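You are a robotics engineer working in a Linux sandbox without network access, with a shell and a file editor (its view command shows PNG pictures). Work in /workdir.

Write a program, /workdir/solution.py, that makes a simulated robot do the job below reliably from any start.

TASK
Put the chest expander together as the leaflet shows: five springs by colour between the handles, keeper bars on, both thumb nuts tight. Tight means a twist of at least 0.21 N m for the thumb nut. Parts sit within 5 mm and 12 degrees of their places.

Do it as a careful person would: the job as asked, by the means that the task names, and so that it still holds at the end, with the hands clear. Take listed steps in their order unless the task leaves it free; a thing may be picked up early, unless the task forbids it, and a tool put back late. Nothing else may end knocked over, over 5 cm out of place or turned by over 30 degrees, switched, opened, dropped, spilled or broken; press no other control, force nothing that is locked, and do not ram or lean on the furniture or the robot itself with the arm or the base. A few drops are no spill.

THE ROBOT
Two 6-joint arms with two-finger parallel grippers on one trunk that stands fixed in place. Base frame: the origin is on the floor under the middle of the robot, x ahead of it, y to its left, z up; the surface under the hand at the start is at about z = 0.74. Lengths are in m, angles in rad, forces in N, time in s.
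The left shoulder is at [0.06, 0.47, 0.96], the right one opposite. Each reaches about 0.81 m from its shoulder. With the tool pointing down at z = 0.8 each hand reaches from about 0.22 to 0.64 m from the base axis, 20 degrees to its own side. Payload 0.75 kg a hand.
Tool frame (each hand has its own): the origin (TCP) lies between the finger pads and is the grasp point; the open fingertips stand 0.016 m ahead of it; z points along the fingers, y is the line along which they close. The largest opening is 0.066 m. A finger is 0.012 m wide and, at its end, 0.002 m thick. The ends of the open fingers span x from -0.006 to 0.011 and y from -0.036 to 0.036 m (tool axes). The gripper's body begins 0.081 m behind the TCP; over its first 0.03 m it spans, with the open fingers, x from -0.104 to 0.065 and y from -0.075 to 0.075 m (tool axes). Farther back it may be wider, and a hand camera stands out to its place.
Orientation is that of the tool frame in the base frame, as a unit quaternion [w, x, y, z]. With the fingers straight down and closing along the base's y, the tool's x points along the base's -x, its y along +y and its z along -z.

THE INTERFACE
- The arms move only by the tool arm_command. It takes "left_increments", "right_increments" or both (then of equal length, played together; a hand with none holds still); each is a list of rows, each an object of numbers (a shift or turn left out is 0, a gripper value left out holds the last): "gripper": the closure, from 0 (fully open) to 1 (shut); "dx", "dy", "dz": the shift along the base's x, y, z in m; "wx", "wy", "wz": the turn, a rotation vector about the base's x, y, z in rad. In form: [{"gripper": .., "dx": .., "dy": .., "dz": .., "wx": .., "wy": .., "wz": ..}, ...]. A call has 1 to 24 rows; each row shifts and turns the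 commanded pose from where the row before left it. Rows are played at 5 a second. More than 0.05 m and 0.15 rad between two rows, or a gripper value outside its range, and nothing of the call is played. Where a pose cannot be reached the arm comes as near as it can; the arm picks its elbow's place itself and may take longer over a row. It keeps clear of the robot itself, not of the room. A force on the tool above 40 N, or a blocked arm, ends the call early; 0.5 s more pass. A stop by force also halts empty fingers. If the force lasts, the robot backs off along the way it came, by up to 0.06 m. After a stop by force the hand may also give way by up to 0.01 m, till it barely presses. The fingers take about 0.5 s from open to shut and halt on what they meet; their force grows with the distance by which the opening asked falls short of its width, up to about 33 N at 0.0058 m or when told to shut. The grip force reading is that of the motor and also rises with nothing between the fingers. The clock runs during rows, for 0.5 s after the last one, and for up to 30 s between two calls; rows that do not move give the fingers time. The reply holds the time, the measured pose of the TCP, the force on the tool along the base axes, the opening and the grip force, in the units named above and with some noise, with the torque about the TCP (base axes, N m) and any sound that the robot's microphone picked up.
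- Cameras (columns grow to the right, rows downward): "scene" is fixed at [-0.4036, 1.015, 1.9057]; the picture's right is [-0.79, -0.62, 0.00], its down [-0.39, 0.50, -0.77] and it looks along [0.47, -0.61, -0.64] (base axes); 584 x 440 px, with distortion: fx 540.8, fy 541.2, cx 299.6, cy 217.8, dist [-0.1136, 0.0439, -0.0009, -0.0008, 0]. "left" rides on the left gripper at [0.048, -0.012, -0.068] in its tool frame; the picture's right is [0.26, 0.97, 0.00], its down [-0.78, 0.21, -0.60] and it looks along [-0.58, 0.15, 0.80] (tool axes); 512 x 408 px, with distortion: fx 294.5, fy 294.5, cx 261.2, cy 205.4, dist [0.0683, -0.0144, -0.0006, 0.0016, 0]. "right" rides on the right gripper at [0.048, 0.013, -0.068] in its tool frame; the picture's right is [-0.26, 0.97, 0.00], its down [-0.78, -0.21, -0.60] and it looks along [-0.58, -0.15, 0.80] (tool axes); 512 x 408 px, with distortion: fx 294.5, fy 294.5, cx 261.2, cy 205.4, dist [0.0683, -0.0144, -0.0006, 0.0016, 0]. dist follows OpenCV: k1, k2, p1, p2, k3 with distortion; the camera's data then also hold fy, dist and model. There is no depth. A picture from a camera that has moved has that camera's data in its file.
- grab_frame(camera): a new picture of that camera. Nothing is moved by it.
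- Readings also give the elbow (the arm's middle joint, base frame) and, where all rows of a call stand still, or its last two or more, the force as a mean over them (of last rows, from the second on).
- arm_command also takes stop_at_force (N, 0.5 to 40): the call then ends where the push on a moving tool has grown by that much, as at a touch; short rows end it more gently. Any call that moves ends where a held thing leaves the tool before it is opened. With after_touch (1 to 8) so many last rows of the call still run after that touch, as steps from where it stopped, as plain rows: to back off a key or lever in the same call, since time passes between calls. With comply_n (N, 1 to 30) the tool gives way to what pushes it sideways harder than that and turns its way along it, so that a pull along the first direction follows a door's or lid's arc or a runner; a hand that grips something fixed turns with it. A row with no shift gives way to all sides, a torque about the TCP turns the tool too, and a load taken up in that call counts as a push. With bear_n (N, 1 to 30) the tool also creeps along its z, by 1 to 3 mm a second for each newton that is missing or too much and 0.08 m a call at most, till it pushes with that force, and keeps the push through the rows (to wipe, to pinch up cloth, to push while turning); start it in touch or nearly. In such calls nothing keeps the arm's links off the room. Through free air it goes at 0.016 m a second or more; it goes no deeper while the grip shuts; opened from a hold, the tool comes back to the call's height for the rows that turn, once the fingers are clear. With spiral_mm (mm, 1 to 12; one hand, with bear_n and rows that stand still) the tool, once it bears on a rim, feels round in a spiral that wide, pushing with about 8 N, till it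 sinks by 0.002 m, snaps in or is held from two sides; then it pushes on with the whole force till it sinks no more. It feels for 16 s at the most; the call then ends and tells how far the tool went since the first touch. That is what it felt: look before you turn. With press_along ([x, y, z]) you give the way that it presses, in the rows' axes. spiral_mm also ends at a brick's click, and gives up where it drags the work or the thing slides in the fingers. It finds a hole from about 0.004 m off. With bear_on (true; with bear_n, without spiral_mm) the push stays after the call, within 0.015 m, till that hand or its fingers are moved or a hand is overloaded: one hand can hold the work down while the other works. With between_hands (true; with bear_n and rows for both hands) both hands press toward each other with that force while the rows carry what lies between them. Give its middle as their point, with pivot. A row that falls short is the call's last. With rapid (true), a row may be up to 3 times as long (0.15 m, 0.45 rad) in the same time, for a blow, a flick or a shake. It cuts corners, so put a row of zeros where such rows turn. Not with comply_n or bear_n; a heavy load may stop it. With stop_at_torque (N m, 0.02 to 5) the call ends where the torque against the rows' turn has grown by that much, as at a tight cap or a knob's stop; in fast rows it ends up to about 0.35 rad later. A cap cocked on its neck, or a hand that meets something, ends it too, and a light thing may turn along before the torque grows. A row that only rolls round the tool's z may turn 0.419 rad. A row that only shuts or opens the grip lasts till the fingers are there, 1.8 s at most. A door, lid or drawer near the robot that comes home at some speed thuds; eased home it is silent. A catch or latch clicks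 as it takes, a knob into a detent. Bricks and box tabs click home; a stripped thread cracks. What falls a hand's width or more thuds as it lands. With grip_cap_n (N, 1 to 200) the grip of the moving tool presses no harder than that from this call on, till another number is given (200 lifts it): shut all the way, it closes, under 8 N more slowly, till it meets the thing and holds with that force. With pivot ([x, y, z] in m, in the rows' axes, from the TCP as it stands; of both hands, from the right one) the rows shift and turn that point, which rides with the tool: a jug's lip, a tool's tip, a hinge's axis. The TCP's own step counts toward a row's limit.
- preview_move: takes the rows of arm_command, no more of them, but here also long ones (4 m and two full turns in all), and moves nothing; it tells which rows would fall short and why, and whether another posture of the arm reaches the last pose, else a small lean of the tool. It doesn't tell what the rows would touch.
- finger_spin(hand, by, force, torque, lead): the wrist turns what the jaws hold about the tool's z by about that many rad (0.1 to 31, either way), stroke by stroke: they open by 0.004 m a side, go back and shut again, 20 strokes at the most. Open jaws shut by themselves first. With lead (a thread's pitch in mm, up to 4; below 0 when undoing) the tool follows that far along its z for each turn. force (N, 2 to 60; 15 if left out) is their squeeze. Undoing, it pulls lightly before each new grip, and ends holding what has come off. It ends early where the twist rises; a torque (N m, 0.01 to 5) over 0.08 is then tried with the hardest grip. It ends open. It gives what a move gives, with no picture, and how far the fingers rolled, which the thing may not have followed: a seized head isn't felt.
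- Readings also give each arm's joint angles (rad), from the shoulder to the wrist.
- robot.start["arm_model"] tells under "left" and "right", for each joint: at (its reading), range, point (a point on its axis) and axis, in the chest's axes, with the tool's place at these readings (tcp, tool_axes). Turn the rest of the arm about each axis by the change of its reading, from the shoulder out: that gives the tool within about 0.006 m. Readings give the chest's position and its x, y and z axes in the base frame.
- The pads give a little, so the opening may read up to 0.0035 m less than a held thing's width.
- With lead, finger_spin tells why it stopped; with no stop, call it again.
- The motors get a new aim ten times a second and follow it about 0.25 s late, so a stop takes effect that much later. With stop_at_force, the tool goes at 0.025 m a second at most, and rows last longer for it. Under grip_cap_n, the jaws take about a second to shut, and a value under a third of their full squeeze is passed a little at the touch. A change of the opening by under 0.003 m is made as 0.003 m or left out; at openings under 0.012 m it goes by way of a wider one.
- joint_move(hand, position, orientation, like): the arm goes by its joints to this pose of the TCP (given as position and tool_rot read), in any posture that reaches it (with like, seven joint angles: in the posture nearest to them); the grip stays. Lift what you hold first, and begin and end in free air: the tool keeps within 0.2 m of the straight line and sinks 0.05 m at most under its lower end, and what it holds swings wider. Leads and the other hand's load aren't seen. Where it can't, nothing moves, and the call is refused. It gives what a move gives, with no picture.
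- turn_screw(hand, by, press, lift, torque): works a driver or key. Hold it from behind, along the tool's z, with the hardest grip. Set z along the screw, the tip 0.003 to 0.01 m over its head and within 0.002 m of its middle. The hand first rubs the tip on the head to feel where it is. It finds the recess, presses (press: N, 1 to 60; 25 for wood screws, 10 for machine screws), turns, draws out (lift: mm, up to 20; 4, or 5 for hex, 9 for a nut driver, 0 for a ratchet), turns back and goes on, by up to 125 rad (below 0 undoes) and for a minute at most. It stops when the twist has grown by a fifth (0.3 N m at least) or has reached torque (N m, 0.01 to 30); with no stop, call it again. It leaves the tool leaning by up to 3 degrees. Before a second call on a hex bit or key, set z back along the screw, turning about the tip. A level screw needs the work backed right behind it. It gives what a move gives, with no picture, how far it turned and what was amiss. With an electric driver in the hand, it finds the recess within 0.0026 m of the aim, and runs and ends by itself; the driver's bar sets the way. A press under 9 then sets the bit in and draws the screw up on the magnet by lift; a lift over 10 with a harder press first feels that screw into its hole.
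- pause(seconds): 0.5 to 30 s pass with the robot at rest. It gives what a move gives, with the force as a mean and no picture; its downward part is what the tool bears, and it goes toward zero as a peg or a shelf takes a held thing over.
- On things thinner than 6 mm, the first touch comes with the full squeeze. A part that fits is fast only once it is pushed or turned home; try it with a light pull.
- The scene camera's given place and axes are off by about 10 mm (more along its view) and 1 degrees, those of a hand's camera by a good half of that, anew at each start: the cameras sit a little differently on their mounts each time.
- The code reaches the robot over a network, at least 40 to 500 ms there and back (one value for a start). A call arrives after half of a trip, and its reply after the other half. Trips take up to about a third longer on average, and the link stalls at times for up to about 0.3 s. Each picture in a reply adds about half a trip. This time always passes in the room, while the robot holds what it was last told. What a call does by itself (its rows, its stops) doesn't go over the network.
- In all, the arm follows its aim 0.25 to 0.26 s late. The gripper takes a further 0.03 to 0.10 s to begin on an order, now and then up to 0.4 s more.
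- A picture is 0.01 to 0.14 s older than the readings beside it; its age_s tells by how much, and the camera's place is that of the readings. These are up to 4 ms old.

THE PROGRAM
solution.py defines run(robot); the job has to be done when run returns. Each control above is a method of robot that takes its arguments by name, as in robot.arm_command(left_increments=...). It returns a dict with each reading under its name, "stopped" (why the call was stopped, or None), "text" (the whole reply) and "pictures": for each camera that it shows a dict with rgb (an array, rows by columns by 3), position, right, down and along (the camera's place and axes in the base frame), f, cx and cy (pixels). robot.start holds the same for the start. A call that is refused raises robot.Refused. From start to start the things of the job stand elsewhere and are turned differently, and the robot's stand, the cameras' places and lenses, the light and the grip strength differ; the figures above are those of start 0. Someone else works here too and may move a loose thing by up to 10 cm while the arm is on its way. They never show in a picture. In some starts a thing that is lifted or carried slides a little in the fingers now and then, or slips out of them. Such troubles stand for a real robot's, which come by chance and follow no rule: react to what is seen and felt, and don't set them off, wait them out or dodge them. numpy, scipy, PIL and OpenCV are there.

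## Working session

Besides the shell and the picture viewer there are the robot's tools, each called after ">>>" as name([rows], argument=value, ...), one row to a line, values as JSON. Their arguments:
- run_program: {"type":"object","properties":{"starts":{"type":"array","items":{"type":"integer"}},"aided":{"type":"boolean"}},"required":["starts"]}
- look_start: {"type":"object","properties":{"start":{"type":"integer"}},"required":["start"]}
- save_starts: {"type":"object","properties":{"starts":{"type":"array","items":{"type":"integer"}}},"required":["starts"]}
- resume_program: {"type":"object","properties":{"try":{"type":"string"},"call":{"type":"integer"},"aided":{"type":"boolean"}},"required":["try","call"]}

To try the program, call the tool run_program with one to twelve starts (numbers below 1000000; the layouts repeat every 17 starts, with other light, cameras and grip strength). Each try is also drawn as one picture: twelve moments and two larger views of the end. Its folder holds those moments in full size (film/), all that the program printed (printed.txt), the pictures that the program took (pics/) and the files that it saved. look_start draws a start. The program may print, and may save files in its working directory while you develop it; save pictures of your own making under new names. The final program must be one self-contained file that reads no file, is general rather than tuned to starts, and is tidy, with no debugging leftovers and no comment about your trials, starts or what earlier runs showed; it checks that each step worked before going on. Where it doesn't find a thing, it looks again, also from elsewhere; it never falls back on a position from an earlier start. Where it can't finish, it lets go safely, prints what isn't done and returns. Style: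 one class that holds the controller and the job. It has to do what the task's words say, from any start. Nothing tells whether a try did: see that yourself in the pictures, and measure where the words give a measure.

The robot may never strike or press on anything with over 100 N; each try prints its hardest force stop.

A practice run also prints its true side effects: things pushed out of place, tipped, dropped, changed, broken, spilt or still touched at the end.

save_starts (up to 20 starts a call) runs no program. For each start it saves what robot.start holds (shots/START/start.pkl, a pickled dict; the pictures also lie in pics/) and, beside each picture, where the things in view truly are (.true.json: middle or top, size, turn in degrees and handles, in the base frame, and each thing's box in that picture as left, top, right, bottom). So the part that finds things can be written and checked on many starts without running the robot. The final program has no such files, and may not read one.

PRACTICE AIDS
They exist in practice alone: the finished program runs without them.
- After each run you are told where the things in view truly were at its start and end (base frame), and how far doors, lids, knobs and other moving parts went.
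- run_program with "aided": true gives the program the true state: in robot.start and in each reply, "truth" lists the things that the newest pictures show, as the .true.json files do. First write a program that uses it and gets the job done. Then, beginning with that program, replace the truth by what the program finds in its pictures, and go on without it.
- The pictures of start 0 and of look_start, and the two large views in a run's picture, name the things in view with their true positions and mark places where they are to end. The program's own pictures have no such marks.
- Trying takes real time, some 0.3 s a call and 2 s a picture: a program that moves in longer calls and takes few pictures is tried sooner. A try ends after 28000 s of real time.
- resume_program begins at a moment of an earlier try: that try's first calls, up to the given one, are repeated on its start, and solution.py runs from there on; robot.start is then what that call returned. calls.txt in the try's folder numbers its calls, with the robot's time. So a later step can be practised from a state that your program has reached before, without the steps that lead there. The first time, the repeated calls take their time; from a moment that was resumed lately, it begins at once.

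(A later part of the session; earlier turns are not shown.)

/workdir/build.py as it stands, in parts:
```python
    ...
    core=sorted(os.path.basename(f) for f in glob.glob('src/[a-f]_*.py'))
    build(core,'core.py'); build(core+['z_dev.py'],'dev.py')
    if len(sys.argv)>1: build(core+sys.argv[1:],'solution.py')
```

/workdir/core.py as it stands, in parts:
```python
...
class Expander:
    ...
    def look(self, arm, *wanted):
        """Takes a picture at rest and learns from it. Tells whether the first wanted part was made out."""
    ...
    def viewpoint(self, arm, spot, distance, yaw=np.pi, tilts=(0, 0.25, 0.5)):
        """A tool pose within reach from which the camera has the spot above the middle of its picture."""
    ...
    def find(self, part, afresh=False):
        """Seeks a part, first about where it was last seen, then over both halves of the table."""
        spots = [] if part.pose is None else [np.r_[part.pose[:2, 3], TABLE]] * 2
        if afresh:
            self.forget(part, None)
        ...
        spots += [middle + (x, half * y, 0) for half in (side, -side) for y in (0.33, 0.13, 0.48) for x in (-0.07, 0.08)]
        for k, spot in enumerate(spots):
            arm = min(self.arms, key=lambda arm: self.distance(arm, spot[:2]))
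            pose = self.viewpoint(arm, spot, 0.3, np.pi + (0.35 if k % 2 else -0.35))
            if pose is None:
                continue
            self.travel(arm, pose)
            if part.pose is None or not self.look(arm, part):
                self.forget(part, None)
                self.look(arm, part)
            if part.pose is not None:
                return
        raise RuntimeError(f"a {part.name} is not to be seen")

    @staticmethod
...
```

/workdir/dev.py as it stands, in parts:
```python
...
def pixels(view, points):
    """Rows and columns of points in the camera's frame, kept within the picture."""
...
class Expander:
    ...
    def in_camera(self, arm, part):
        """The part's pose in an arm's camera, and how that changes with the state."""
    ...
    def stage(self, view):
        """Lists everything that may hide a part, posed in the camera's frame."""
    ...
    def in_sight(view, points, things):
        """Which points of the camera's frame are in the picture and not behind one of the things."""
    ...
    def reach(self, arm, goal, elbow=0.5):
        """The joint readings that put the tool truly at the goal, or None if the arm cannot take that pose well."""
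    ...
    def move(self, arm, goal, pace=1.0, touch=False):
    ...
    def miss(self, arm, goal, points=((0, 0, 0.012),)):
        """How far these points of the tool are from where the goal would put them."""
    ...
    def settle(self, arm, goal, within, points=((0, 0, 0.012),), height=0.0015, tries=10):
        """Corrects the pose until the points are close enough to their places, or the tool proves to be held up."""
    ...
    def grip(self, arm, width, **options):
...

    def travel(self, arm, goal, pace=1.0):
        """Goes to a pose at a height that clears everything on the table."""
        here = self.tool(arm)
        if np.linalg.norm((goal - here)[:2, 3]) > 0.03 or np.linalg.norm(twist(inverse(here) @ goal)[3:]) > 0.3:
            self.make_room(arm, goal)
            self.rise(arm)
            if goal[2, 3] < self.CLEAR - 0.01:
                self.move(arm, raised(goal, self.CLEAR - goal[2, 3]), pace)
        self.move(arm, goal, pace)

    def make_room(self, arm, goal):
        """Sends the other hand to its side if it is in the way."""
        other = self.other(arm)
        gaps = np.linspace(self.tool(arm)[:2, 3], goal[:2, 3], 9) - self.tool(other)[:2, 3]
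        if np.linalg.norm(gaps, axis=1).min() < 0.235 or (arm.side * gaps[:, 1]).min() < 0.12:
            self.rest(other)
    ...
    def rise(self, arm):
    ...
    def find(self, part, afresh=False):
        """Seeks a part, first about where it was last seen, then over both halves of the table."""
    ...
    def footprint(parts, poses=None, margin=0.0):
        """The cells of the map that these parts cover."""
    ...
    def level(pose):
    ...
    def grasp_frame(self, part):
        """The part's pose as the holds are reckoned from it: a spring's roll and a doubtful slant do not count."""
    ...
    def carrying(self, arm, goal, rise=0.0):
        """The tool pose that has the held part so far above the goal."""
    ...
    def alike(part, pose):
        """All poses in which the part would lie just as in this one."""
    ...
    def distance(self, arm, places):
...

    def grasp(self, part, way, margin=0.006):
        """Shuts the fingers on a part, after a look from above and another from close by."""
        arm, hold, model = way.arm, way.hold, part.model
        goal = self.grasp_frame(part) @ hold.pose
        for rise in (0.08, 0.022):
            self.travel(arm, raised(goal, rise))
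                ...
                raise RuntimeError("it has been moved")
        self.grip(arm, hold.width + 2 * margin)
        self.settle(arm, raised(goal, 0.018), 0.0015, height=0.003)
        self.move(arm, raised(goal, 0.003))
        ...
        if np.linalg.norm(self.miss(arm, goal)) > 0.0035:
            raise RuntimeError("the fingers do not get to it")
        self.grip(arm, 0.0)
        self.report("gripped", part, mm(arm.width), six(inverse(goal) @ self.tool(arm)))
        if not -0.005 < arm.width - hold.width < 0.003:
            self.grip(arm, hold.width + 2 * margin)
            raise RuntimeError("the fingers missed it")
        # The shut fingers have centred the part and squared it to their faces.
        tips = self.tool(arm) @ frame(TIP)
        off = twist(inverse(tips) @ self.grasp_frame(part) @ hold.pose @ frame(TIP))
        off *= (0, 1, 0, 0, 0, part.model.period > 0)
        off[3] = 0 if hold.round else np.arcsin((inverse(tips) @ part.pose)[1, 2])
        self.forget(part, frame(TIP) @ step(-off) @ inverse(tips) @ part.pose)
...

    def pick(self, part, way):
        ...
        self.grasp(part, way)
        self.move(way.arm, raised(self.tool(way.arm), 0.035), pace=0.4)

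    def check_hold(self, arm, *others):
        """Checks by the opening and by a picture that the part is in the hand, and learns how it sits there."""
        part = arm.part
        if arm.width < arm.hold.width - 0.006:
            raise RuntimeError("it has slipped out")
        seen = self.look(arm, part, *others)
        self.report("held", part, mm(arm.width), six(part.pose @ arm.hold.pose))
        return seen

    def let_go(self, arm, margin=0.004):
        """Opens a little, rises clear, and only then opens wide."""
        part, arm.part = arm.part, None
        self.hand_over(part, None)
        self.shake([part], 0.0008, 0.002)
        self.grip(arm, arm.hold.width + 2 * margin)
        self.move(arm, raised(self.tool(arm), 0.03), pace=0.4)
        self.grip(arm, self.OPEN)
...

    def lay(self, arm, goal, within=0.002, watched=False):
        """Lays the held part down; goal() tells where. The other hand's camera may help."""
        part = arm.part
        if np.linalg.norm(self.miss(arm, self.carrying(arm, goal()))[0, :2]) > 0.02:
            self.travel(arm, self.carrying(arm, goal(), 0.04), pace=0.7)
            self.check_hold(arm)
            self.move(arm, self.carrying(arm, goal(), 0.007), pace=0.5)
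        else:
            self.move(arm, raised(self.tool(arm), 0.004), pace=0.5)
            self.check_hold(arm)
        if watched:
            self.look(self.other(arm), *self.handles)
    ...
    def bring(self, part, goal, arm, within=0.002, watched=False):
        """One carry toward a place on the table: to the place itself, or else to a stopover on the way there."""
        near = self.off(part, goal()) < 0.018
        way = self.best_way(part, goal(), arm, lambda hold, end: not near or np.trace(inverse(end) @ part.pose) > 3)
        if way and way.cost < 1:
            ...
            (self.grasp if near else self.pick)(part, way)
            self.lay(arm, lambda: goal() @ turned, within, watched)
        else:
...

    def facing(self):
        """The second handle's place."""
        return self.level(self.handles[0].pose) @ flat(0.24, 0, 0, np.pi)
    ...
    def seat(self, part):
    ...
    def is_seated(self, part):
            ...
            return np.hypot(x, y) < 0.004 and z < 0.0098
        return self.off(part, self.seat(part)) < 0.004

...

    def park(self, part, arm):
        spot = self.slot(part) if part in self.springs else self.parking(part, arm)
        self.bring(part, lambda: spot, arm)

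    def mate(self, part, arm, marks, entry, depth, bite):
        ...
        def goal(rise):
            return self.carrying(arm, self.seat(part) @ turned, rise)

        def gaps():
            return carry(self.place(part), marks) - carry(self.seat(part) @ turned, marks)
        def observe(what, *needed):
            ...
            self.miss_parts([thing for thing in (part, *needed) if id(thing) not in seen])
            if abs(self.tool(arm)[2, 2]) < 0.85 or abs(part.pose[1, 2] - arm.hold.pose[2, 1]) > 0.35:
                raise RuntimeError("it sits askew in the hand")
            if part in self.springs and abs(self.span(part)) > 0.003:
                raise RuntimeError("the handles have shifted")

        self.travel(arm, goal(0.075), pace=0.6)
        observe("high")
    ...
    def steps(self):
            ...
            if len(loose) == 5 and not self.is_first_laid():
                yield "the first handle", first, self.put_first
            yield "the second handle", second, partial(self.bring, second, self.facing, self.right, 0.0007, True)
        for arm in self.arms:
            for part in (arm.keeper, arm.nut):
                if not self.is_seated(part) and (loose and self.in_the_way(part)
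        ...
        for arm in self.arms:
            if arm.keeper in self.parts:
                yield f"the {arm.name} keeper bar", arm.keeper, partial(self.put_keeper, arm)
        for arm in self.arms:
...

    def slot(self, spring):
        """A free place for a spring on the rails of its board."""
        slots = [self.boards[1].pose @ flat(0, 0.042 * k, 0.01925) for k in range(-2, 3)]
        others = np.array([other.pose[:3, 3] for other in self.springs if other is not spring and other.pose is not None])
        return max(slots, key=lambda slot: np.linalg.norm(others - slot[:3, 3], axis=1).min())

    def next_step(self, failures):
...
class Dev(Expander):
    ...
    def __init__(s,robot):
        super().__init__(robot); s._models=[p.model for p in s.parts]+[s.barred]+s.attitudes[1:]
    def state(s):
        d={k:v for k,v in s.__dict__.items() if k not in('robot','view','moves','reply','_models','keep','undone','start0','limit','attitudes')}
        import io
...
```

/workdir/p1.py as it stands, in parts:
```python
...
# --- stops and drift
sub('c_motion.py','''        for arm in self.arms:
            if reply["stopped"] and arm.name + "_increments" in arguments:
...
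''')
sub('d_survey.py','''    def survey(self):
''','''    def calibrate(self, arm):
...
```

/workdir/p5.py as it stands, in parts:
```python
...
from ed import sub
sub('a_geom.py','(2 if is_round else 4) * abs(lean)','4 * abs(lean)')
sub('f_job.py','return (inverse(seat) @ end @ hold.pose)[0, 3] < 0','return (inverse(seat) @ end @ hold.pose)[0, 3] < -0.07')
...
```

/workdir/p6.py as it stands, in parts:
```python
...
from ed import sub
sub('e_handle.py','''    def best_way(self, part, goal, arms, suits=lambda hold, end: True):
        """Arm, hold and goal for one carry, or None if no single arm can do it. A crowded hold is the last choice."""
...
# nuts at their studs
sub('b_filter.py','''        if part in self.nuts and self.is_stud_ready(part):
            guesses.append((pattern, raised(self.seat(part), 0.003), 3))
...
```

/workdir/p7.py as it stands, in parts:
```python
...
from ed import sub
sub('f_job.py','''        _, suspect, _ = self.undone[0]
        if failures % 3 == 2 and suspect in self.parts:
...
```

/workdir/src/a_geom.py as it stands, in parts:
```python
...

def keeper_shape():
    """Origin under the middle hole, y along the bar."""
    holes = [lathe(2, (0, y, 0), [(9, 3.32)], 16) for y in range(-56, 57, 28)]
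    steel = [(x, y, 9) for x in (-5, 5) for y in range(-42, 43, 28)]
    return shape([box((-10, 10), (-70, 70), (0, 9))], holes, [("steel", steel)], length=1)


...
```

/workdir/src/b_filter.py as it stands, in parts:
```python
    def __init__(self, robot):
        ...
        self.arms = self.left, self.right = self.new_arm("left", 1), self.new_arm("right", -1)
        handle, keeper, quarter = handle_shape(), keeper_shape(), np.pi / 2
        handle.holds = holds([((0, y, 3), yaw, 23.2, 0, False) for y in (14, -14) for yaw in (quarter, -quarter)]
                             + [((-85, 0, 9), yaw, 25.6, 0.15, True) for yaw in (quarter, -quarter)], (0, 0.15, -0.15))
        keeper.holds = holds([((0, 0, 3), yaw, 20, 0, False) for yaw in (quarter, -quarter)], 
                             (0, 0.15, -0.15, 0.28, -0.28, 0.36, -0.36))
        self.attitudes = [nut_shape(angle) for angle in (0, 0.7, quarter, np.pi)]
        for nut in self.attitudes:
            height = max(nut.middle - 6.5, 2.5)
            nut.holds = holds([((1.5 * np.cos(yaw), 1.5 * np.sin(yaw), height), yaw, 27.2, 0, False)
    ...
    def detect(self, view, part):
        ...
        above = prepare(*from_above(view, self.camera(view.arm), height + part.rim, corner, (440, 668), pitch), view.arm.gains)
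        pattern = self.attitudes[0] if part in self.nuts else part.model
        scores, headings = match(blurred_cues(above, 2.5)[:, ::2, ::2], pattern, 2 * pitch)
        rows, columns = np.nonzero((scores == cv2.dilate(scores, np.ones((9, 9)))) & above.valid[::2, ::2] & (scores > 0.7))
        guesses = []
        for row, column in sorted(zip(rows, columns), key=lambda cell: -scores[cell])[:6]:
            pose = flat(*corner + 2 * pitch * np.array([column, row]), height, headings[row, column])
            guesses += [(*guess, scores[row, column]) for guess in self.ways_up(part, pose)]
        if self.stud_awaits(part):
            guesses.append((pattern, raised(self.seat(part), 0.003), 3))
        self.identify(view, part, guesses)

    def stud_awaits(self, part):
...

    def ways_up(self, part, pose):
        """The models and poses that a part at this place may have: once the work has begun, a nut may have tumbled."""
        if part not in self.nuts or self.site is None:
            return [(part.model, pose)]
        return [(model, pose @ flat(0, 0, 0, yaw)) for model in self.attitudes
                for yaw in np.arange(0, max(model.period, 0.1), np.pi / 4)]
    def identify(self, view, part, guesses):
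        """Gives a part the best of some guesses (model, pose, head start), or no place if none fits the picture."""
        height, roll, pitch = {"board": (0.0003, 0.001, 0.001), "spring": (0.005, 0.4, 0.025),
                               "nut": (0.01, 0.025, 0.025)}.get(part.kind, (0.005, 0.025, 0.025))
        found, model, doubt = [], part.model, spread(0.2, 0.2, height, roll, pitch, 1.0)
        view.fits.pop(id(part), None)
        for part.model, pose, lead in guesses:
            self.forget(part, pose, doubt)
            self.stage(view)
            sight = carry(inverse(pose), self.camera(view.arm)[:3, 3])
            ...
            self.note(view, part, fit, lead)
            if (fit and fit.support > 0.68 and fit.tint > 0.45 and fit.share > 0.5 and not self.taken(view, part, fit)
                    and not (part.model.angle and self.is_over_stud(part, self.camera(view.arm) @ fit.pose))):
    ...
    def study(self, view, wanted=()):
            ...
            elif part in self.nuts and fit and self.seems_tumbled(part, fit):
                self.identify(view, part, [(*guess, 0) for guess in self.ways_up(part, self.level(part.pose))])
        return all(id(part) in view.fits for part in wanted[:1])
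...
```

View /workdir/tmp/m.png

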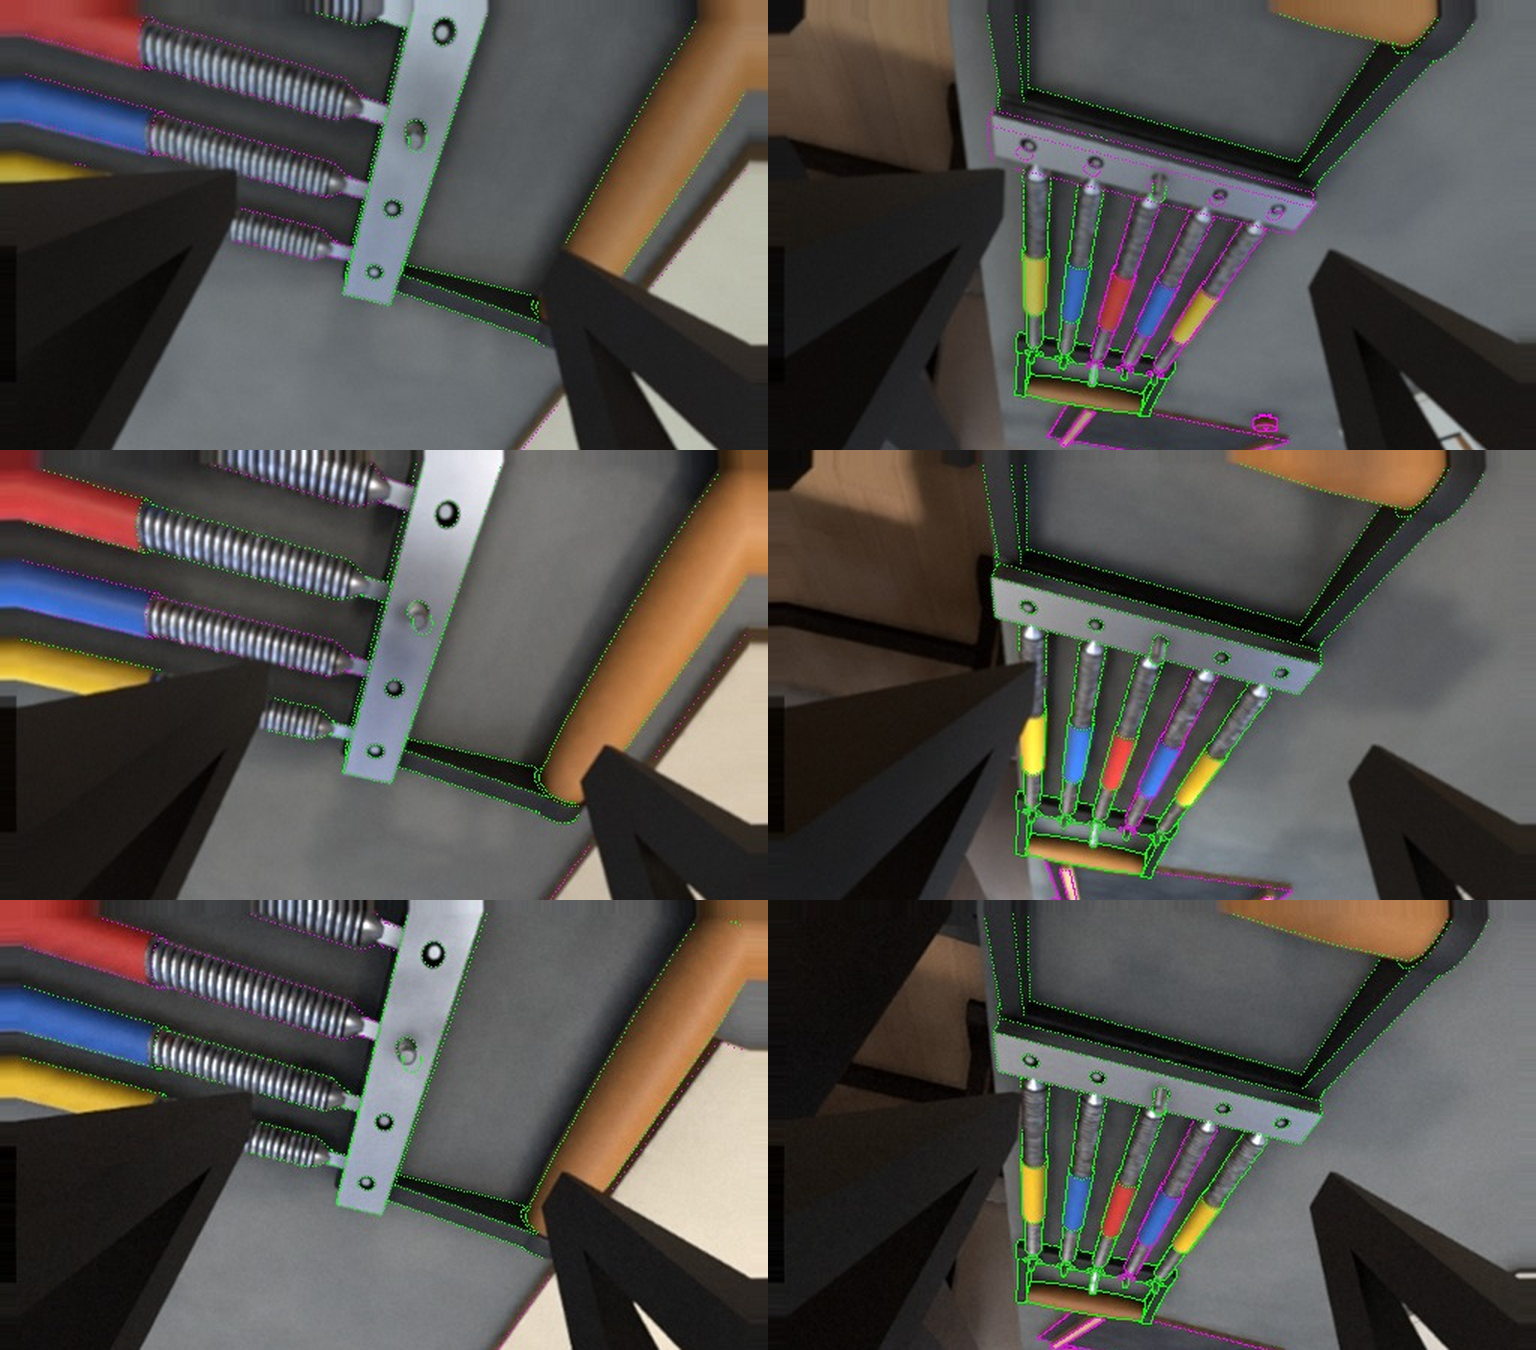

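```bash
cd /workdir && python3 - <<'E'
import sys; sys.path.insert(0,'/workdir')
from ed import sub
# keeper on its side
sub('a_geom.py','''def keeper_shape():
    """Origin under the middle hole, y along the bar."""
    holes = [lathe(2, (0, y, 0), [(9, 3.32)], 16) for y in range(-56, 57, 28)]
    steel = [(x, y, 9) for x in (-5, 5) for y in range(-42, 43, 28)]
    return shape([box((-10, 10), (-70, 70), (0, 9))], holes, [("steel", steel)], length=1)
''','''def keeper_shape(on_side):
    """Origin under the middle, y along the bar, which lies flat or stands on its narrow side."""
    if on_side:
        x, z, rims = 4.5, 20, [lathe(0, (0, 0, 10), [(side * 4.5, 3.32)], 16)[::side] for side in (1, -1)]
    else:
        x, z, rims = 10, 9, [lathe(2, (0, 0, 0), [(9, 3.32)], 16)]
    holes = [rim + (0, y, 0) for rim in rims for y in range(-56, 57, 28)]
    steel = [(side * x / 2, y, z) for side in (1, -1) for y in range(-42, 43, 28)]
    model = shape([box((-x, x), (-70, 70), (0, z))], holes, [("steel", steel)], length=1)
    model.angle = on_side * np.pi / 2
    return model
''')
sub('b_filter.py','''        handle, keeper, quarter = handle_shape(), keeper_shape(), np.pi / 2
''','''        handle, quarter = handle_shape(), np.pi / 2
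        self.bars = keeper, on_side = keeper_shape(False), keeper_shape(True)
''')
sub('b_filter.py','''        keeper.holds = holds([((0, 0, 3), yaw, 20, 0, False) for yaw in (quarter, -quarter)], 
                             (0, 0.15, -0.15, 0.28, -0.28, 0.36, -0.36))
''','''        keeper.holds = holds([((0, 0, 3), yaw, 20, 0, False) for yaw in (quarter, -quarter)],
                             (0, 0.15, -0.15, 0.28, -0.28, 0.36, -0.36))
        on_side.holds = holds([((0, 0, 10), yaw, 9, 0, False) for yaw in (quarter, -quarter)], (0, 0.15, -0.15))
        on_side.pushes = holds([((-15, 0, 14), yaw, 0, 0, False) for yaw in (quarter, -quarter)])
''')
sub('b_filter.py','''        pattern = self.attitudes[0] if part in self.nuts else part.model
        scores, headings = match(blurred_cues(above, 2.5)[:, ::2, ::2], pattern, 2 * pitch)
        rows, columns = np.nonzero((scores == cv2.dilate(scores, np.ones((9, 9)))) & above.valid[::2, ::2] & (scores > 0.7))
        guesses = []
        for row, column in sorted(zip(rows, columns), key=lambda cell: -scores[cell])[:6]:
            pose = flat(*corner + 2 * pitch * np.array([column, row]), height, headings[row, column])
            guesses += [(*guess, scores[row, column]) for guess in self.ways_up(part, pose)]
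        if self.stud_awaits(part):
            guesses.append((pattern, raised(self.seat(part), 0.003), 3))
        self.identify(view, part, guesses)
''','''        places = corner + 2 * pitch * np.stack(np.meshgrid(np.arange(220), np.arange(334)), axis=2)
        usable = above.valid[::2, ::2] & (np.minimum(*[self.distance(arm, places) for arm in self.arms]) < 0.75)
        patterns = {"nut": self.attitudes[:1], "bar": self.bars[:1 if self.site is None else 2]}.get(part.kind, [part.model])
        guesses = []
        for pattern in patterns:
            scores, headings = match(blurred_cues(above, 2.5)[:, ::2, ::2], pattern, 2 * pitch)
            peaks = np.nonzero((scores == cv2.dilate(scores, np.ones((9, 9)))) & usable & (scores > 0.7))
            for cell in sorted(zip(*peaks), key=lambda cell: -scores[cell])[:6]:
                pose = flat(*places[cell], height, headings[cell])
                guesses += [(*guess, scores[cell]) for guess in self.ways_up(part, pattern, pose)]
        if self.stud_awaits(part):
            guesses.append((self.attitudes[0], raised(self.seat(part), 0.003), 3))
        self.identify(view, part, guesses)
''')
sub('b_filter.py','''    def ways_up(self, part, pose):
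        """The models and poses that a part at this place may have: once the work has begun, a nut may have tumbled."""
        if part not in self.nuts or self.site is None:
            return [(part.model, pose)]
''','''    def ways_up(self, part, pattern, pose):
        """The models and poses that a part at this place may have: once the work has begun, a nut may have tumbled."""
        if part not in self.nuts or self.site is None:
            return [(pattern, pose)]
''')
sub('b_filter.py','self.ways_up(part, self.level(part.pose))','self.ways_up(part, part.model, self.level(part.pose))')
sub('b_filter.py','''        height, roll, pitch = {"board": (0.0003, 0.001, 0.001), "spring": (0.005, 0.4, 0.025),
                               "nut": (0.01, 0.025, 0.025)}.get(part.kind, (0.005, 0.025, 0.025))
        found, model, doubt = [], part.model, spread(0.2, 0.2, height, roll, pitch, 1.0)
''','''        height, roll, pitch = {"board": (0.0003, 0.001, 0.001), "spring": (0.005, 0.4, 0.025),
                               "nut": (0.01, 0.025, 0.025)}.get(part.kind, (0.005, 0.025, 0.025))
        if self.site is not None and part.kind in ("bar", "spring", "handle"):       # it may lie across something
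            height, roll, pitch = 0.008, max(roll, 0.06), 0.12 if part.kind == "bar" else 0.06
        found, model, doubt = [], part.model, spread(0.2, 0.2, height, roll, pitch, 1.0)
        least = 0.8 if part.kind == "bar" else 0.68                                  # a plain bar is easily mistaken
''')
sub('b_filter.py','if (fit and fit.support > 0.68 and','if (fit and fit.support > least and')
sub('z_dev.py','s._models=[p.model for p in s.parts]+[s.barred]+s.attitudes[1:]','s._models=[p.model for p in s.parts]+[s.barred]+s.attitudes[1:]+[s.bars[1]]')
sub('z_dev.py',"'limit','attitudes')","'limit','attitudes','bars')")
# heights
sub('c_motion.py','''    def travel(self, arm, goal, pace=1.0):
        """Goes to a pose at a height that clears everything on the table."""
''','''    def aloft(self, arm, pose):
        """The pose at a height that clears everything on the table, drawn in if the arm cannot reach so far.
        A spring goes higher, since it may swing down in the fingers."""
        pose = raised(pose, max(self.CLEAR + 0.05 * (arm.part in self.springs) - pose[2, 3], 0))
        inward = (arm.points[1] - pose[:3, 3]) * (1, 1, 0)
        options = (frame(share * inward) @ pose for share in (0, 0.02, 0.04, 0.08))
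        return next((option for option in options if self.reach(arm, option, 0.35) is not None), pose)

    def travel(self, arm, goal, pace=1.0):
        """Goes to a pose, by way of a safe height unless it is near."""
''')
sub('c_motion.py','''            if goal[2, 3] < self.CLEAR - 0.01:
                self.move(arm, raised(goal, self.CLEAR - goal[2, 3]), pace)
''','''            above = self.aloft(arm, goal)
            if above[2, 3] > goal[2, 3] + 0.01:
                self.move(arm, above, pace)
''')
sub('c_motion.py','''        here = self.tool(arm)
        if here[2, 3] < self.CLEAR - 0.01:
            self.move(arm, raised(here, self.CLEAR - here[2, 3]), pace=0.5)
''','''        above = self.aloft(arm, self.tool(arm))
        if above[2, 3] > self.tool(arm)[2, 3] + 0.01:
            self.move(arm, above, pace=0.5)
''')
# approach / grasp
sub('e_handle.py','''    def grasp(self, part, way, margin=0.006):
        """Shuts the fingers on a part, after a look from above and another from close by."""
        arm, hold, model = way.arm, way.hold, part.model
        goal = self.grasp_frame(part) @ hold.pose
''','''    def approach(self, arm, part, hold, opening):
        """Brings the fingers to a hold, after a look from above and another from close by."""
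        model, goal = part.model, self.grasp_frame(part) @ hold.pose
''')
sub('e_handle.py','''        self.grip(arm, hold.width + 2 * margin)
        self.settle(arm, raised(goal, 0.018)''','''        self.grip(arm, opening)
        self.settle(arm, raised(goal, 0.018)''')
sub('e_handle.py','''            raise RuntimeError("the fingers do not get to it")
        self.grip(arm, 0.0)
        self.report("gripped", part, mm(arm.width), six(inverse(goal) @ self.tool(arm)))
        if not -0.005 < arm.width - hold.width < 0.003:
            self.grip(arm, hold.width + 2 * margin)
''','''            raise RuntimeError("the fingers do not get to it")

    def grasp(self, part, way):
        """Shuts the fingers on a part."""
        arm, hold = way.arm, way.hold
        self.approach(arm, part, hold, hold.width + 0.012)
        self.grip(arm, 0.0)
        self.report("gripped", part, mm(arm.width), six(inverse(self.grasp_frame(part) @ hold.pose) @ self.tool(arm)))
        if not -0.005 < arm.width - hold.width < 0.003:
            self.grip(arm, hold.width + 0.012)
''')
sub('e_handle.py','''        self.move(way.arm, raised(self.tool(way.arm), 0.035), pace=0.4)
''','''        self.move(way.arm, raised(self.tool(way.arm), 0.035), pace=0.4)
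        if part in self.springs:
            self.rise(way.arm)
            self.check_hold(way.arm)
''')
sub('e_handle.py','''    def lay(self, arm, goal, within=0.002, watched=False):
        """Lays the held part down; goal() tells where. The other hand's camera may help."""
        part = arm.part
        if np.linalg.norm(self.miss(arm, self.carrying(arm, goal()))[0, :2]) > 0.02:
            self.travel(arm, self.carrying(arm, goal(), 0.04), pace=0.7)
            self.check_hold(arm)
            self.move(arm, self.carrying(arm, goal(), 0.007), pace=0.5)
        else:
            self.move(arm, raised(self.tool(arm), 0.004), pace=0.5)
            self.check_hold(arm)
''','''    def lower(self, arm, goal):
        """Takes the held part down to its place. If it has swung in the fingers, its low end is set down first
        and the hand comes down about that end."""
        part, swung = arm.part, arm.part.pose
        swing = np.arcsin(np.cross(arm.hold.pose[2, :3], self.grasp_frame(part)[:3, 2])[1])
        if abs(swing) < 0.14:
            self.move(arm, self.carrying(arm, goal, 0.007), pace=0.5)
            return
        part.pose = frame(TIP, (0, -swing, 0)) @ frame(-TIP) @ swung
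        end = self.carrying(arm, goal, 0.003)
        lowest = part.model.points[carry(end @ swung, part.model.points)[:, 2].argmin()]
        self.report("swung", part, np.degrees(swing))
        self.move(arm, frame(carry(end @ part.pose, lowest) - carry(end @ swung, lowest)) @ end, pace=0.5)
        self.move(arm, end, pace=0.3)

    def lay(self, arm, goal, within=0.002, watched=False, sliding=False):
        """Lays the held part down; goal() tells where. The other hand's camera may help."""
        part = arm.part
        if sliding:
            self.move(arm, raised(self.tool(arm), 0.004), pace=0.5)
            self.check_hold(arm)
        else:
            above = raised(goal() @ arm.hold.pose, 0.04)
            self.travel(arm, self.aloft(arm, above) if part in self.springs else above, pace=0.7)
            self.check_hold(arm)
            self.lower(arm, goal())
''')
sub('e_handle.py','''        near = self.off(part, goal()) < 0.018
''','''        near = self.off(part, goal()) < 0.018 or part in self.handles and any(map(self.is_seated, self.springs))
''')
sub('e_handle.py','''self.lay(arm, lambda: goal() @ turned, within, watched)''','''self.lay(arm, lambda: goal() @ turned, within, watched, near)''')
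# job
sub('f_job.py','''    def facing(self):
''','''    def turn_first(self):
        """Turns the first handle toward the second, to which springs already tie it."""
        first, second = (handle.pose[:3, 3] for handle in self.handles)
        self.bring(self.handles[0], lambda: flat(*first, np.arctan2(*(second - first)[1::-1])), self.left, 0.001)

    def facing(self):
''')
sub('f_job.py','return self.off(part, self.seat(part)) < 0.004','return self.off(part, raised(self.seat(part), 0.002)) < 0.005')
sub('f_job.py','''        spot = self.slot(part) if part in self.springs else self.parking(part, arm)
        self.bring(part, lambda: spot, arm)
''','''        spot = self.slots(part)[0] if part in self.springs else self.parking(part, arm)
        self.bring(part, lambda: spot, arm)
        return not part.missing and self.off(part, spot) < 0.015

    def topple(self, keeper):
        """Takes a keeper bar that stands on its side to a free place and pushes it over there."""
        arm = min(self.arms, key=lambda arm: self.distance(arm, keeper.pose[:2, 3]))
        if self.park(keeper, arm):
            push = min(keeper.model.pushes, key=lambda push: push.cost + strain(arm, keeper.pose @ push.pose))
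            self.approach(arm, keeper, push, 0.004)
            self.move(arm, frame(0.026 * keeper.pose[:3, 0]) @ self.tool(arm), pace=0.15)
            self.rise(arm)
            self.grip(arm, self.OPEN)
            self.find(keeper, afresh=True)
''')
sub('f_job.py','''    def park(self, part, arm):
''','''    def park(self, part, arm):
        """One carry toward a free place near an arm. Tells whether the part has got there."""
''')
sub('f_job.py','''            return self.carrying(arm, self.seat(part) @ turned, rise)

''','''            pose = self.carrying(arm, self.seat(part) @ turned, rise)
            if pose[2, 2] > -0.85 or abs(part.pose[1, 2] - arm.hold.pose[2, 1]) > 0.35:
                raise RuntimeError("it sits askew in the hand")
            return pose

''')
sub('f_job.py','''            if abs(self.tool(arm)[2, 2]) < 0.85 or abs(part.pose[1, 2] - arm.hold.pose[2, 1]) > 0.35:
                raise RuntimeError("it sits askew in the hand")
''','')
sub('f_job.py','self.travel(arm, goal(0.075), pace=0.6)','self.travel(arm, self.aloft(arm, goal(0.075)), pace=0.6)')
sub('f_job.py','''                yield "the first handle", first, self.put_first
''','''                yield "the first handle", first, self.put_first
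            if len(loose) < 5 and abs(self.skew(self.left)) > 0.012:
                yield "turning the first handle", first, self.turn_first
''')
sub('f_job.py','''            if arm.keeper in self.parts:
                yield f"the {arm.name} keeper bar"''','''            if arm.keeper.model.angle:
                yield f"laying the {arm.name} keeper bar flat", arm.keeper, partial(self.topple, arm.keeper)
            if arm.keeper in self.parts:
                yield f"the {arm.name} keeper bar"''')
sub('f_job.py','''            self.rise(arm)
            part = arm.part
            if part and arm.width < arm.hold.width - 0.006:
                self.hand_over(part, None)
                arm.part, part.missing = None, True
            elif part:
                home = self.slot(part) if part in self.springs else part.home
                home = min(self.alike(part, home), key=lambda pose: strain(arm, self.carrying(arm, pose)))
                self.lay(arm, lambda: home)
''','''            part = arm.part
            if part in self.handles and self.place(part)[2, 3] < TABLE + 0.015:
                self.let_go(arm)
                part.missing = True
            self.rise(arm)
            if arm.part and arm.width < arm.hold.width - 0.006:
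                self.hand_over(part, None)
                arm.part, part.missing = None, True
            elif arm.part:
                homes = self.slots(part) * (part in self.springs) + [part.home] * (part.home is not None)
                home = min((pose for home in homes for pose in self.alike(part, home)),
                           key=lambda pose: strain(arm, pose @ arm.hold.pose))
                self.lay(arm, lambda: home)
''')
sub('f_job.py','''    def slot(self, spring):
        """A free place for a spring on the rails of its board."""
        slots = [self.boards[1].pose @ flat(0, 0.042 * k, 0.01925) for k in range(-2, 3)]
        others = np.array([other.pose[:3, 3] for other in self.springs if other is not spring and other.pose is not None])
        return max(slots, key=lambda slot: np.linalg.norm(others - slot[:3, 3], axis=1).min())
''','''    def slots(self, spring):
        """The free places for a spring on the rails of its board, the nearest to the right arm first."""
        others = [part for part in self.springs if part is not spring and part.pose is not None and not part.holder]
        taken = self.footprint(others, margin=0.008)
        slots = [self.boards[1].pose @ flat(0, 0.042 * k, 0.01925) for k in range(-2, 3)]
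        slots.sort(key=lambda slot: self.distance(self.right, slot[:2, 3]))
        overlaps = [(self.footprint([spring], [slot]) & taken).sum() for slot in slots]
        return [slot for slot, overlap in zip(slots, overlaps) if overlap == min(overlaps)]
''')
sub('f_job.py','''homes = self.slots(part) * (part in self.springs) + [part.home] * (part.home is not None)''','''homes = (self.slots(part) if part in self.springs else []) + ([] if part.home is None else [part.home])''')
E
python3 build.py && cat > t46.py <<'E'
from dev import *
import dev,time
dev.print=lambda *a: None
ims=[]
for n in (681,684,687,690,693,696):
    s,v=load('runs/028_start231',n); k=s.left.keeper; s.forget(k,None); t=time.time()
    s.note=lambda view,part,fit,lead: builtins.print('    ',round(part.model.angle,1),round(float(lead),2),fit and np.round([fit.support,fit.likeness,fit.tint,fit.share],2))
    Expander.study(s,v,[k]); builtins.print(n,k.model.angle,k.pose is not None and six(k.pose),time.time()-t); ims.append(overlay(s,v))
cv2.imwrite('tmp/m.png',np.vstack([np.hstack(ims[:3]),np.hstack(ims[3:])])[...,::-1])
E
OMP_NUM_THREADS=1 python3 t46.py
```

```text
     0.0 1.06 [0.72 0.72 1.   1.  ]
     0.0 1.02 [0.6 0.6 1.  1. ]
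     0.0 1.0 [0.62 0.62 1.   1.  ]
     0.0 1.0 [0.58 0.58 1.   1.  ]
     0.0 0.99 [0.45 0.45 1.   0.9 ]
     0.0 0.93 [0.44 0.44 1.   1.  ]
     1.6 1.42 [0.72 0.72 1.   1.  ]
     1.6 1.4 [0.62 0.62 1.   1.  ]
     1.6 1.38 [0.97 0.97 1.   0.87]
     1.6 1.38 [0.61 0.61 1.   1.  ]
     1.6 1.33 [0.52 0.52 1.   0.52]
     1.6 1.18 [0.52 0.52 1.   1.  ]
681 1.5707963267948966 [511.6 327.8 742.3  11.6 -18.2  55. ] 0.7292776107788086
     0.0 0.94 [0.29 0.29 1.   0.91]
     0.0 0.94 [0.26 0.26 1.   0.66]
     0.0 0.93 [0.4  0.4  1.   0.88]
     0.0 0.92 [0.39 0.39 1.   1.  ]
     0.0 0.91 [0.33 0.33 1.   0.73]
     0.0 0.91 [0.31 0.31 1.   0.73]
     1.6 1.36 [0.59 0.59 1.   0.59]
     1.6 1.29 [0.74 0.74 1.   0.94]
     1.6 1.28 [0.98 0.98 1.   0.5 ]
     1.6 1.27 [0.71 0.71 1.   0.98]
     1.6 1.17 [0.93 0.93 1.   0.49]
     1.6 1.16 [0.91 0.91 1.   0.53]
684 1.5707963267948966 [650.2 415.1 730.9  -3.6  42.1   1.4] 0.7998356819152832
     0.0 1.05 [0.71 0.71 1.   1.  ]
     0.0 1.01 [0.43 0.43 0.98 1.  ]
     0.0 1.0 [0.56 0.56 1.   1.  ]
     0.0 0.99 [0.61 0.61 1.   0.93]
     0.0 0.99 [0.37 0.37 1.   1.  ]
     0.0 0.97 [0.39 0.39 1.   1.  ]
     1.6 1.4 [0.9 0.9 1.  1. ]
     1.6 1.37 [0.62 0.62 1.   1.  ]
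     1.6 1.35 [0.66 0.66 1.   0.95]
     1.6 1.23 [0.64 0.64 1.   0.71]
     1.6 1.19 [0.72 0.72 1.   0.91]
     1.6 1.19 [0.97 0.97 1.   0.51]
687 1.5707963267948966 [504.  321.1 747.8   4.6   2.5  57.2] 0.6687881946563721
     0.0 0.96 [0.49 0.49 1.   1.  ]
     0.0 0.88 [0.26 0.26 1.   0.95]
     0.0 0.86 [0.38 0.38 1.   1.  ]
     0.0 0.85 [0.49 0.49 1.   1.  ]
     0.0 0.83 [0.13 0.13 1.   0.97]
     0.0 0.79 [0.19 0.19 1.   0.68]
     1.6 1.29 [0.78 0.78 1.   1.  ]
     1.6 1.07 [0.75 0.75 1.   1.  ]
     1.6 1.04 [0.75 0.75 1.   1.  ]
     1.6 0.99 [0.3  0.3  0.99 0.95]
     1.6 0.97 [0.5  0.5  1.   0.81]
     1.6 0.91 [0.45 0.45 1.   0.4 ]
690 0.0 False 0.7243022918701172
     0.0 0.95 [0.52 0.52 1.   1.  ]
     0.0 0.93 [0.5  0.5  1.   0.95]
     0.0 0.89 [0.51 0.51 1.   0.84]
     0.0 0.88 [0.41 0.41 1.   1.31]
     0.0 0.86 [0.44 0.44 1.   0.91]
     0.0 0.82 [0.16 0.16 1.   0.74]
     1.6 1.39 [0.79 0.79 1.   1.  ]
     1.6 1.35 [0.76 0.76 1.   1.  ]
     1.6 1.32 [0.71 0.71 1.   0.55]
     1.6 1.1 [0.68 0.68 1.   1.  ]
     1.6 1.04 [0.85 0.85 1.   1.  ]
     1.6 1.01 [0.52 0.52 1.   0.81]
693 1.5707963267948966 [802.  348.6 742.2   2.8 -10.3 106.1] 0.7026228904724121
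     0.0 1.05 [0.61 0.61 1.   1.  ]
     0.0 1.01 [0.33 0.33 0.98 1.  ]
     0.0 1.0 [0.61 0.61 1.   1.  ]
     0.0 0.97 [0.39 0.39 1.   1.  ]
     0.0 0.96 [0.38 0.38 1.   1.  ]
     0.0 0.94 [0.34 0.34 1.   0.74]
     1.6 1.38 [0.9 0.9 1.  1. ]
     1.6 1.36 [0.66 0.66 1.   0.97]
     1.6 1.35 [0.64 0.64 1.   1.  ]
     1.6 1.35 [0.66 0.66 1.   1.  ]
     1.6 1.24 [0.63 0.63 1.   0.7 ]
     1.6 1.18 [0.97 0.97 1.   0.51]
696 1.5707963267948966 [504.1 321.4 748.    4.8   2.4  57.2] 0.6723816394805908
```

View /workdir/tmp/m.png

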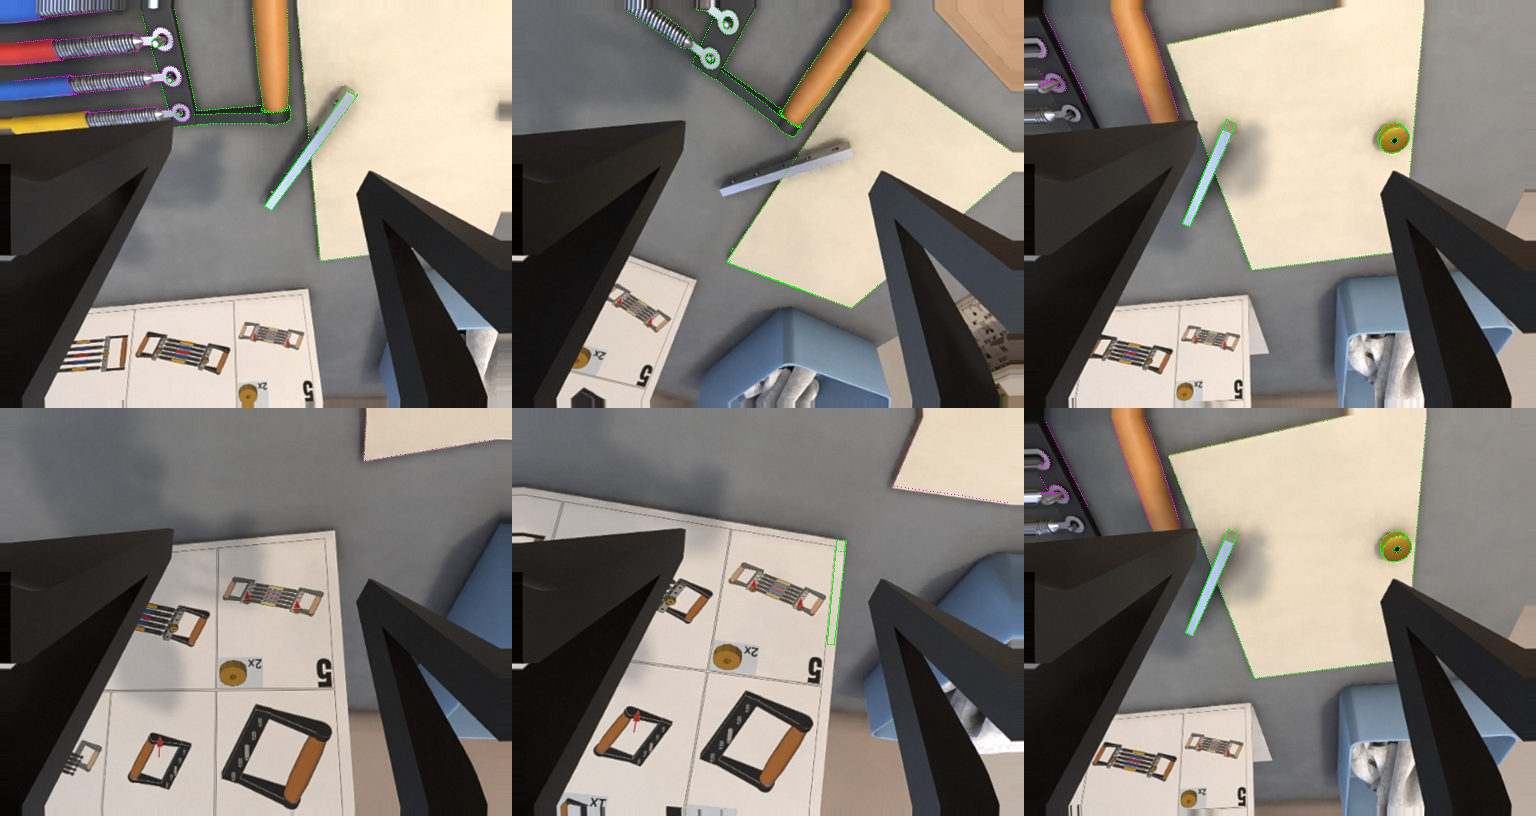

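```bash
cd /workdir && cat > t47.py <<'E'
from dev import *
import dev,glob,re
dev.print=lambda *a: None
rng=np.random.default_rng(0)
for run in sorted(glob.glob('runs/02[78]_start*')):
    L=open(run+'/log.txt').read()
    ns=[int(m) for m in re.findall(r'L(\d+) \w ok[^\n]*\*ke9',L)]
    out=[];bo=[]
    for n in rng.choice(ns,min(7,len(ns)),replace=False):
        s,v=load(run,n)
        s.stage(v)
        for p,o in [(k,out) for k in s.keepers]+[(s.boards[0],bo)]:
            if p.pose is None or p not in s.parts: continue
            T=s.in_camera(v.arm,p)[0]; P=carry(T,p.model.spots+(0,0,5e-4)); ok=s.in_sight(v,P,v.things)
            if ok.sum()>4:
                c=np.median(v.image[pixels(v,P[ok])],0); o.append(((c[2]-c[0])/c.max(),c.max()))
    builtins.print(run[5:],np.sort(np.array(out)[:,0]).round(2),'| v',np.array(out)[:,1].min().round(),'| board',np.array(bo)[:,0].max().round(2) if bo else None)
E
OMP_NUM_THREADS=1 timeout 570 python3 t47.py
```

```text
027_start205 [0.06 0.06 0.08 0.09 0.1  0.19 0.2  0.21 0.29] | v 115.0 | board -0.14
027_start206 [-0.06  0.09  0.1   0.1   0.11  0.15  0.25] | v 88.0 | board -0.09
027_start207 [0.01 0.08 0.16 0.19 0.22 0.23] | v 100.0 | board -0.16
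027_start209 [0.13 0.15 0.17 0.18 0.2  0.23] | v 139.0 | board -0.09
027_start210 [0.12 0.13 0.13 0.13 0.14 0.14] | v 128.0 | board -0.12
027_start211 [0.1  0.15 0.17 0.19 0.19 0.21] | v 152.0 | board -0.15
027_start212 [0.06 0.08 0.09 0.13 0.17 0.2  0.22 0.3 ] | v 176.0 | board -0.16
027_start214 [-0.07  0.18  0.23  0.26  0.27  0.29] | v 144.0 | board -0.16
027_start215 [0.11 0.13 0.22 0.24 0.24 0.24 0.25 0.29] | v 89.0 | board -0.14
027_start216 [0.06 0.08 0.18 0.19 0.21 0.22 0.24 0.25 0.27] | v 99.0 | board -0.12
027_start217 [-0.06  0.11  0.17  0.19  0.19  0.2   0.23] | v 125.0 | board -0.11
027_start220 [-0.03 -0.02  0.09  0.1   0.15  0.25  0.32] | v 76.0 | board -0.05
028_start221 [0.14 0.16 0.17 0.22 0.23 0.23] | v 137.0 | board -0.13
028_start223 [-0.16 -0.09 -0.06 -0.01  0.12  0.17] | v 156.0 | board -0.13
028_start224 [0.13 0.18 0.18 0.19 0.19 0.19 0.2 ] | v 111.0 | board -0.07
028_start225 [0.15 0.16 0.16 0.18 0.19 0.19 0.2  0.25 0.26] | v 151.0 | board -0.14
028_start227 [-0.18 -0.04 -0.04  0.02  0.1   0.1   0.14  0.21  0.24] | v 93.0 | board -0.17
028_start229 [0.06 0.08 0.1  0.16 0.19 0.19 0.25] | v 116.0 | board -0.04
028_start230 [0.18 0.19 0.19 0.2  0.22 0.25] | v 107.0 | board -0.08
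028_start231 [-0.02  0.01  0.04  0.07  0.12  0.16  0.16  0.17] | v 117.0 | board -0.12
028_start232 [-0.12 -0.    0.13  0.19  0.24  0.24  0.25] | v 121.0 | board -0.1
028_start233 [-0.12  0.12  0.12  0.13  0.18  0.21  0.22] | v 90.0 | board None
028_start235 [0.11 0.14 0.18 0.18 0.18 0.2 ] | v 154.0 | board -0.15
028_start236 [0.13 0.14 0.19 0.19 0.24] | v 142.0 | board -0.13
```

```bash
cd /workdir && python3 - <<'E'
import sys; sys.path.insert(0,'/workdir')
from ed import sub
sub('b_filter.py','''            height, roll, pitch = 0.008, max(roll, 0.06), 0.12 if part.kind == "bar" else 0.06
''','''            height, roll, pitch = 0.007, max(roll, 0.05), 0.05
''')
sub('b_filter.py','''        least = 0.8 if part.kind == "bar" else 0.68                                  # a plain bar is easily mistaken
''','''        support, share = (0.82, 0.75) if part.kind == "bar" else (0.68, 0.5)        # a plain bar is easily mistaken
''')
sub('b_filter.py','if (fit and fit.support > least and fit.tint > 0.45 and fit.share > 0.5 and','if (fit and fit.support > support and fit.tint > 0.45 and fit.share > share and')
sub('d_survey.py','''        """Seeks a part, first about where it was last seen, then over both halves of the table."""
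''','''        """Seeks a part, first about where it was last seen, then over both halves of the table.
        A new place counts once two pictures agree on it."""
''')
sub('d_survey.py','''        for k, spot in enumerate(spots):
            arm = min(self.arms, key=lambda arm: self.distance(arm, spot[:2]))
            pose = self.viewpoint(arm, spot, 0.3, np.pi + (0.35 if k % 2 else -0.35))
            if pose is None:
                continue
            self.travel(arm, pose)
            if part.pose is None or not self.look(arm, part):
                self.forget(part, None)
                self.look(arm, part)
            if part.pose is not None:
                return
        raise RuntimeError(f"a {part.name} is not to be seen")
''','''        sightings = []
        for k, spot in enumerate(spots):
            for distance, swing in ((0.3, 0.35), (0.24, -0.45)):
                arm = min(self.arms, key=lambda arm: self.distance(arm, spot[:2]))
                pose = self.viewpoint(arm, spot, distance, np.pi - swing * (-1) ** k)
                if pose is None:
                    break
                self.travel(arm, pose)
                if part.pose is not None and self.look(arm, part):
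                    return
                self.forget(part, None)
                if not self.look(arm, part):
                    break
                spot = part.pose[:3, 3]
                if any(np.linalg.norm(spot - seen) < 0.012 for seen in sightings):
                    return
                sightings.append(spot)
                self.forget(part, None)
        raise RuntimeError(f"a {part.name} is not to be seen")
''')
E
python3 build.py && OMP_NUM_THREADS=1 python3 t46.py | grep -v "^    "; sed -n '/def find(/,/not to be seen/p' core.py
```

```text
681 0.0 False 0.8513646125793457
684 0.0 False 0.9639203548431396
687 1.5707963267948966 [504.2 321.  747.5   4.5   2.5  57.2] 0.8252706527709961
690 0.0 False 0.9091384410858154
693 0.0 False 0.9036011695861816
696 0.0 False 0.7933163642883301
    def find(self, part, afresh=False):
        """Seeks a part, first about where it was last seen, then over both halves of the table.
        A new place counts once two pictures agree on it."""
        spots = [] if part.pose is None else [np.r_[part.pose[:2, 3], TABLE]] * 2
        if afresh:
            self.forget(part, None)
        middle = (self.boards[0].pose[:3, 3] + self.boards[1].pose[:3, 3]) / 2
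        side = -1 if part in self.springs else 1
        spots += [middle + (x, half * y, 0) for half in (side, -side) for y in (0.33, 0.13, 0.48) for x in (-0.07, 0.08)]
        sightings = []
        for k, spot in enumerate(spots):
            for distance, swing in ((0.3, 0.35), (0.24, -0.45)):
                arm = min(self.arms, key=lambda arm: self.distance(arm, spot[:2]))
                pose = self.viewpoint(arm, spot, distance, np.pi - swing * (-1) ** k)
                if pose is None:
                    break
                self.travel(arm, pose)
                if part.pose is not None and self.look(arm, part):
                    return
                self.forget(part, None)
                if not self.look(arm, part):
                    break
                spot = part.pose[:3, 3]
                if any(np.linalg.norm(spot - seen) < 0.012 for seen in sightings):
                    return
                sightings.append(spot)
                self.forget(part, None)
        raise RuntimeError(f"a {part.name} is not to be seen")
```

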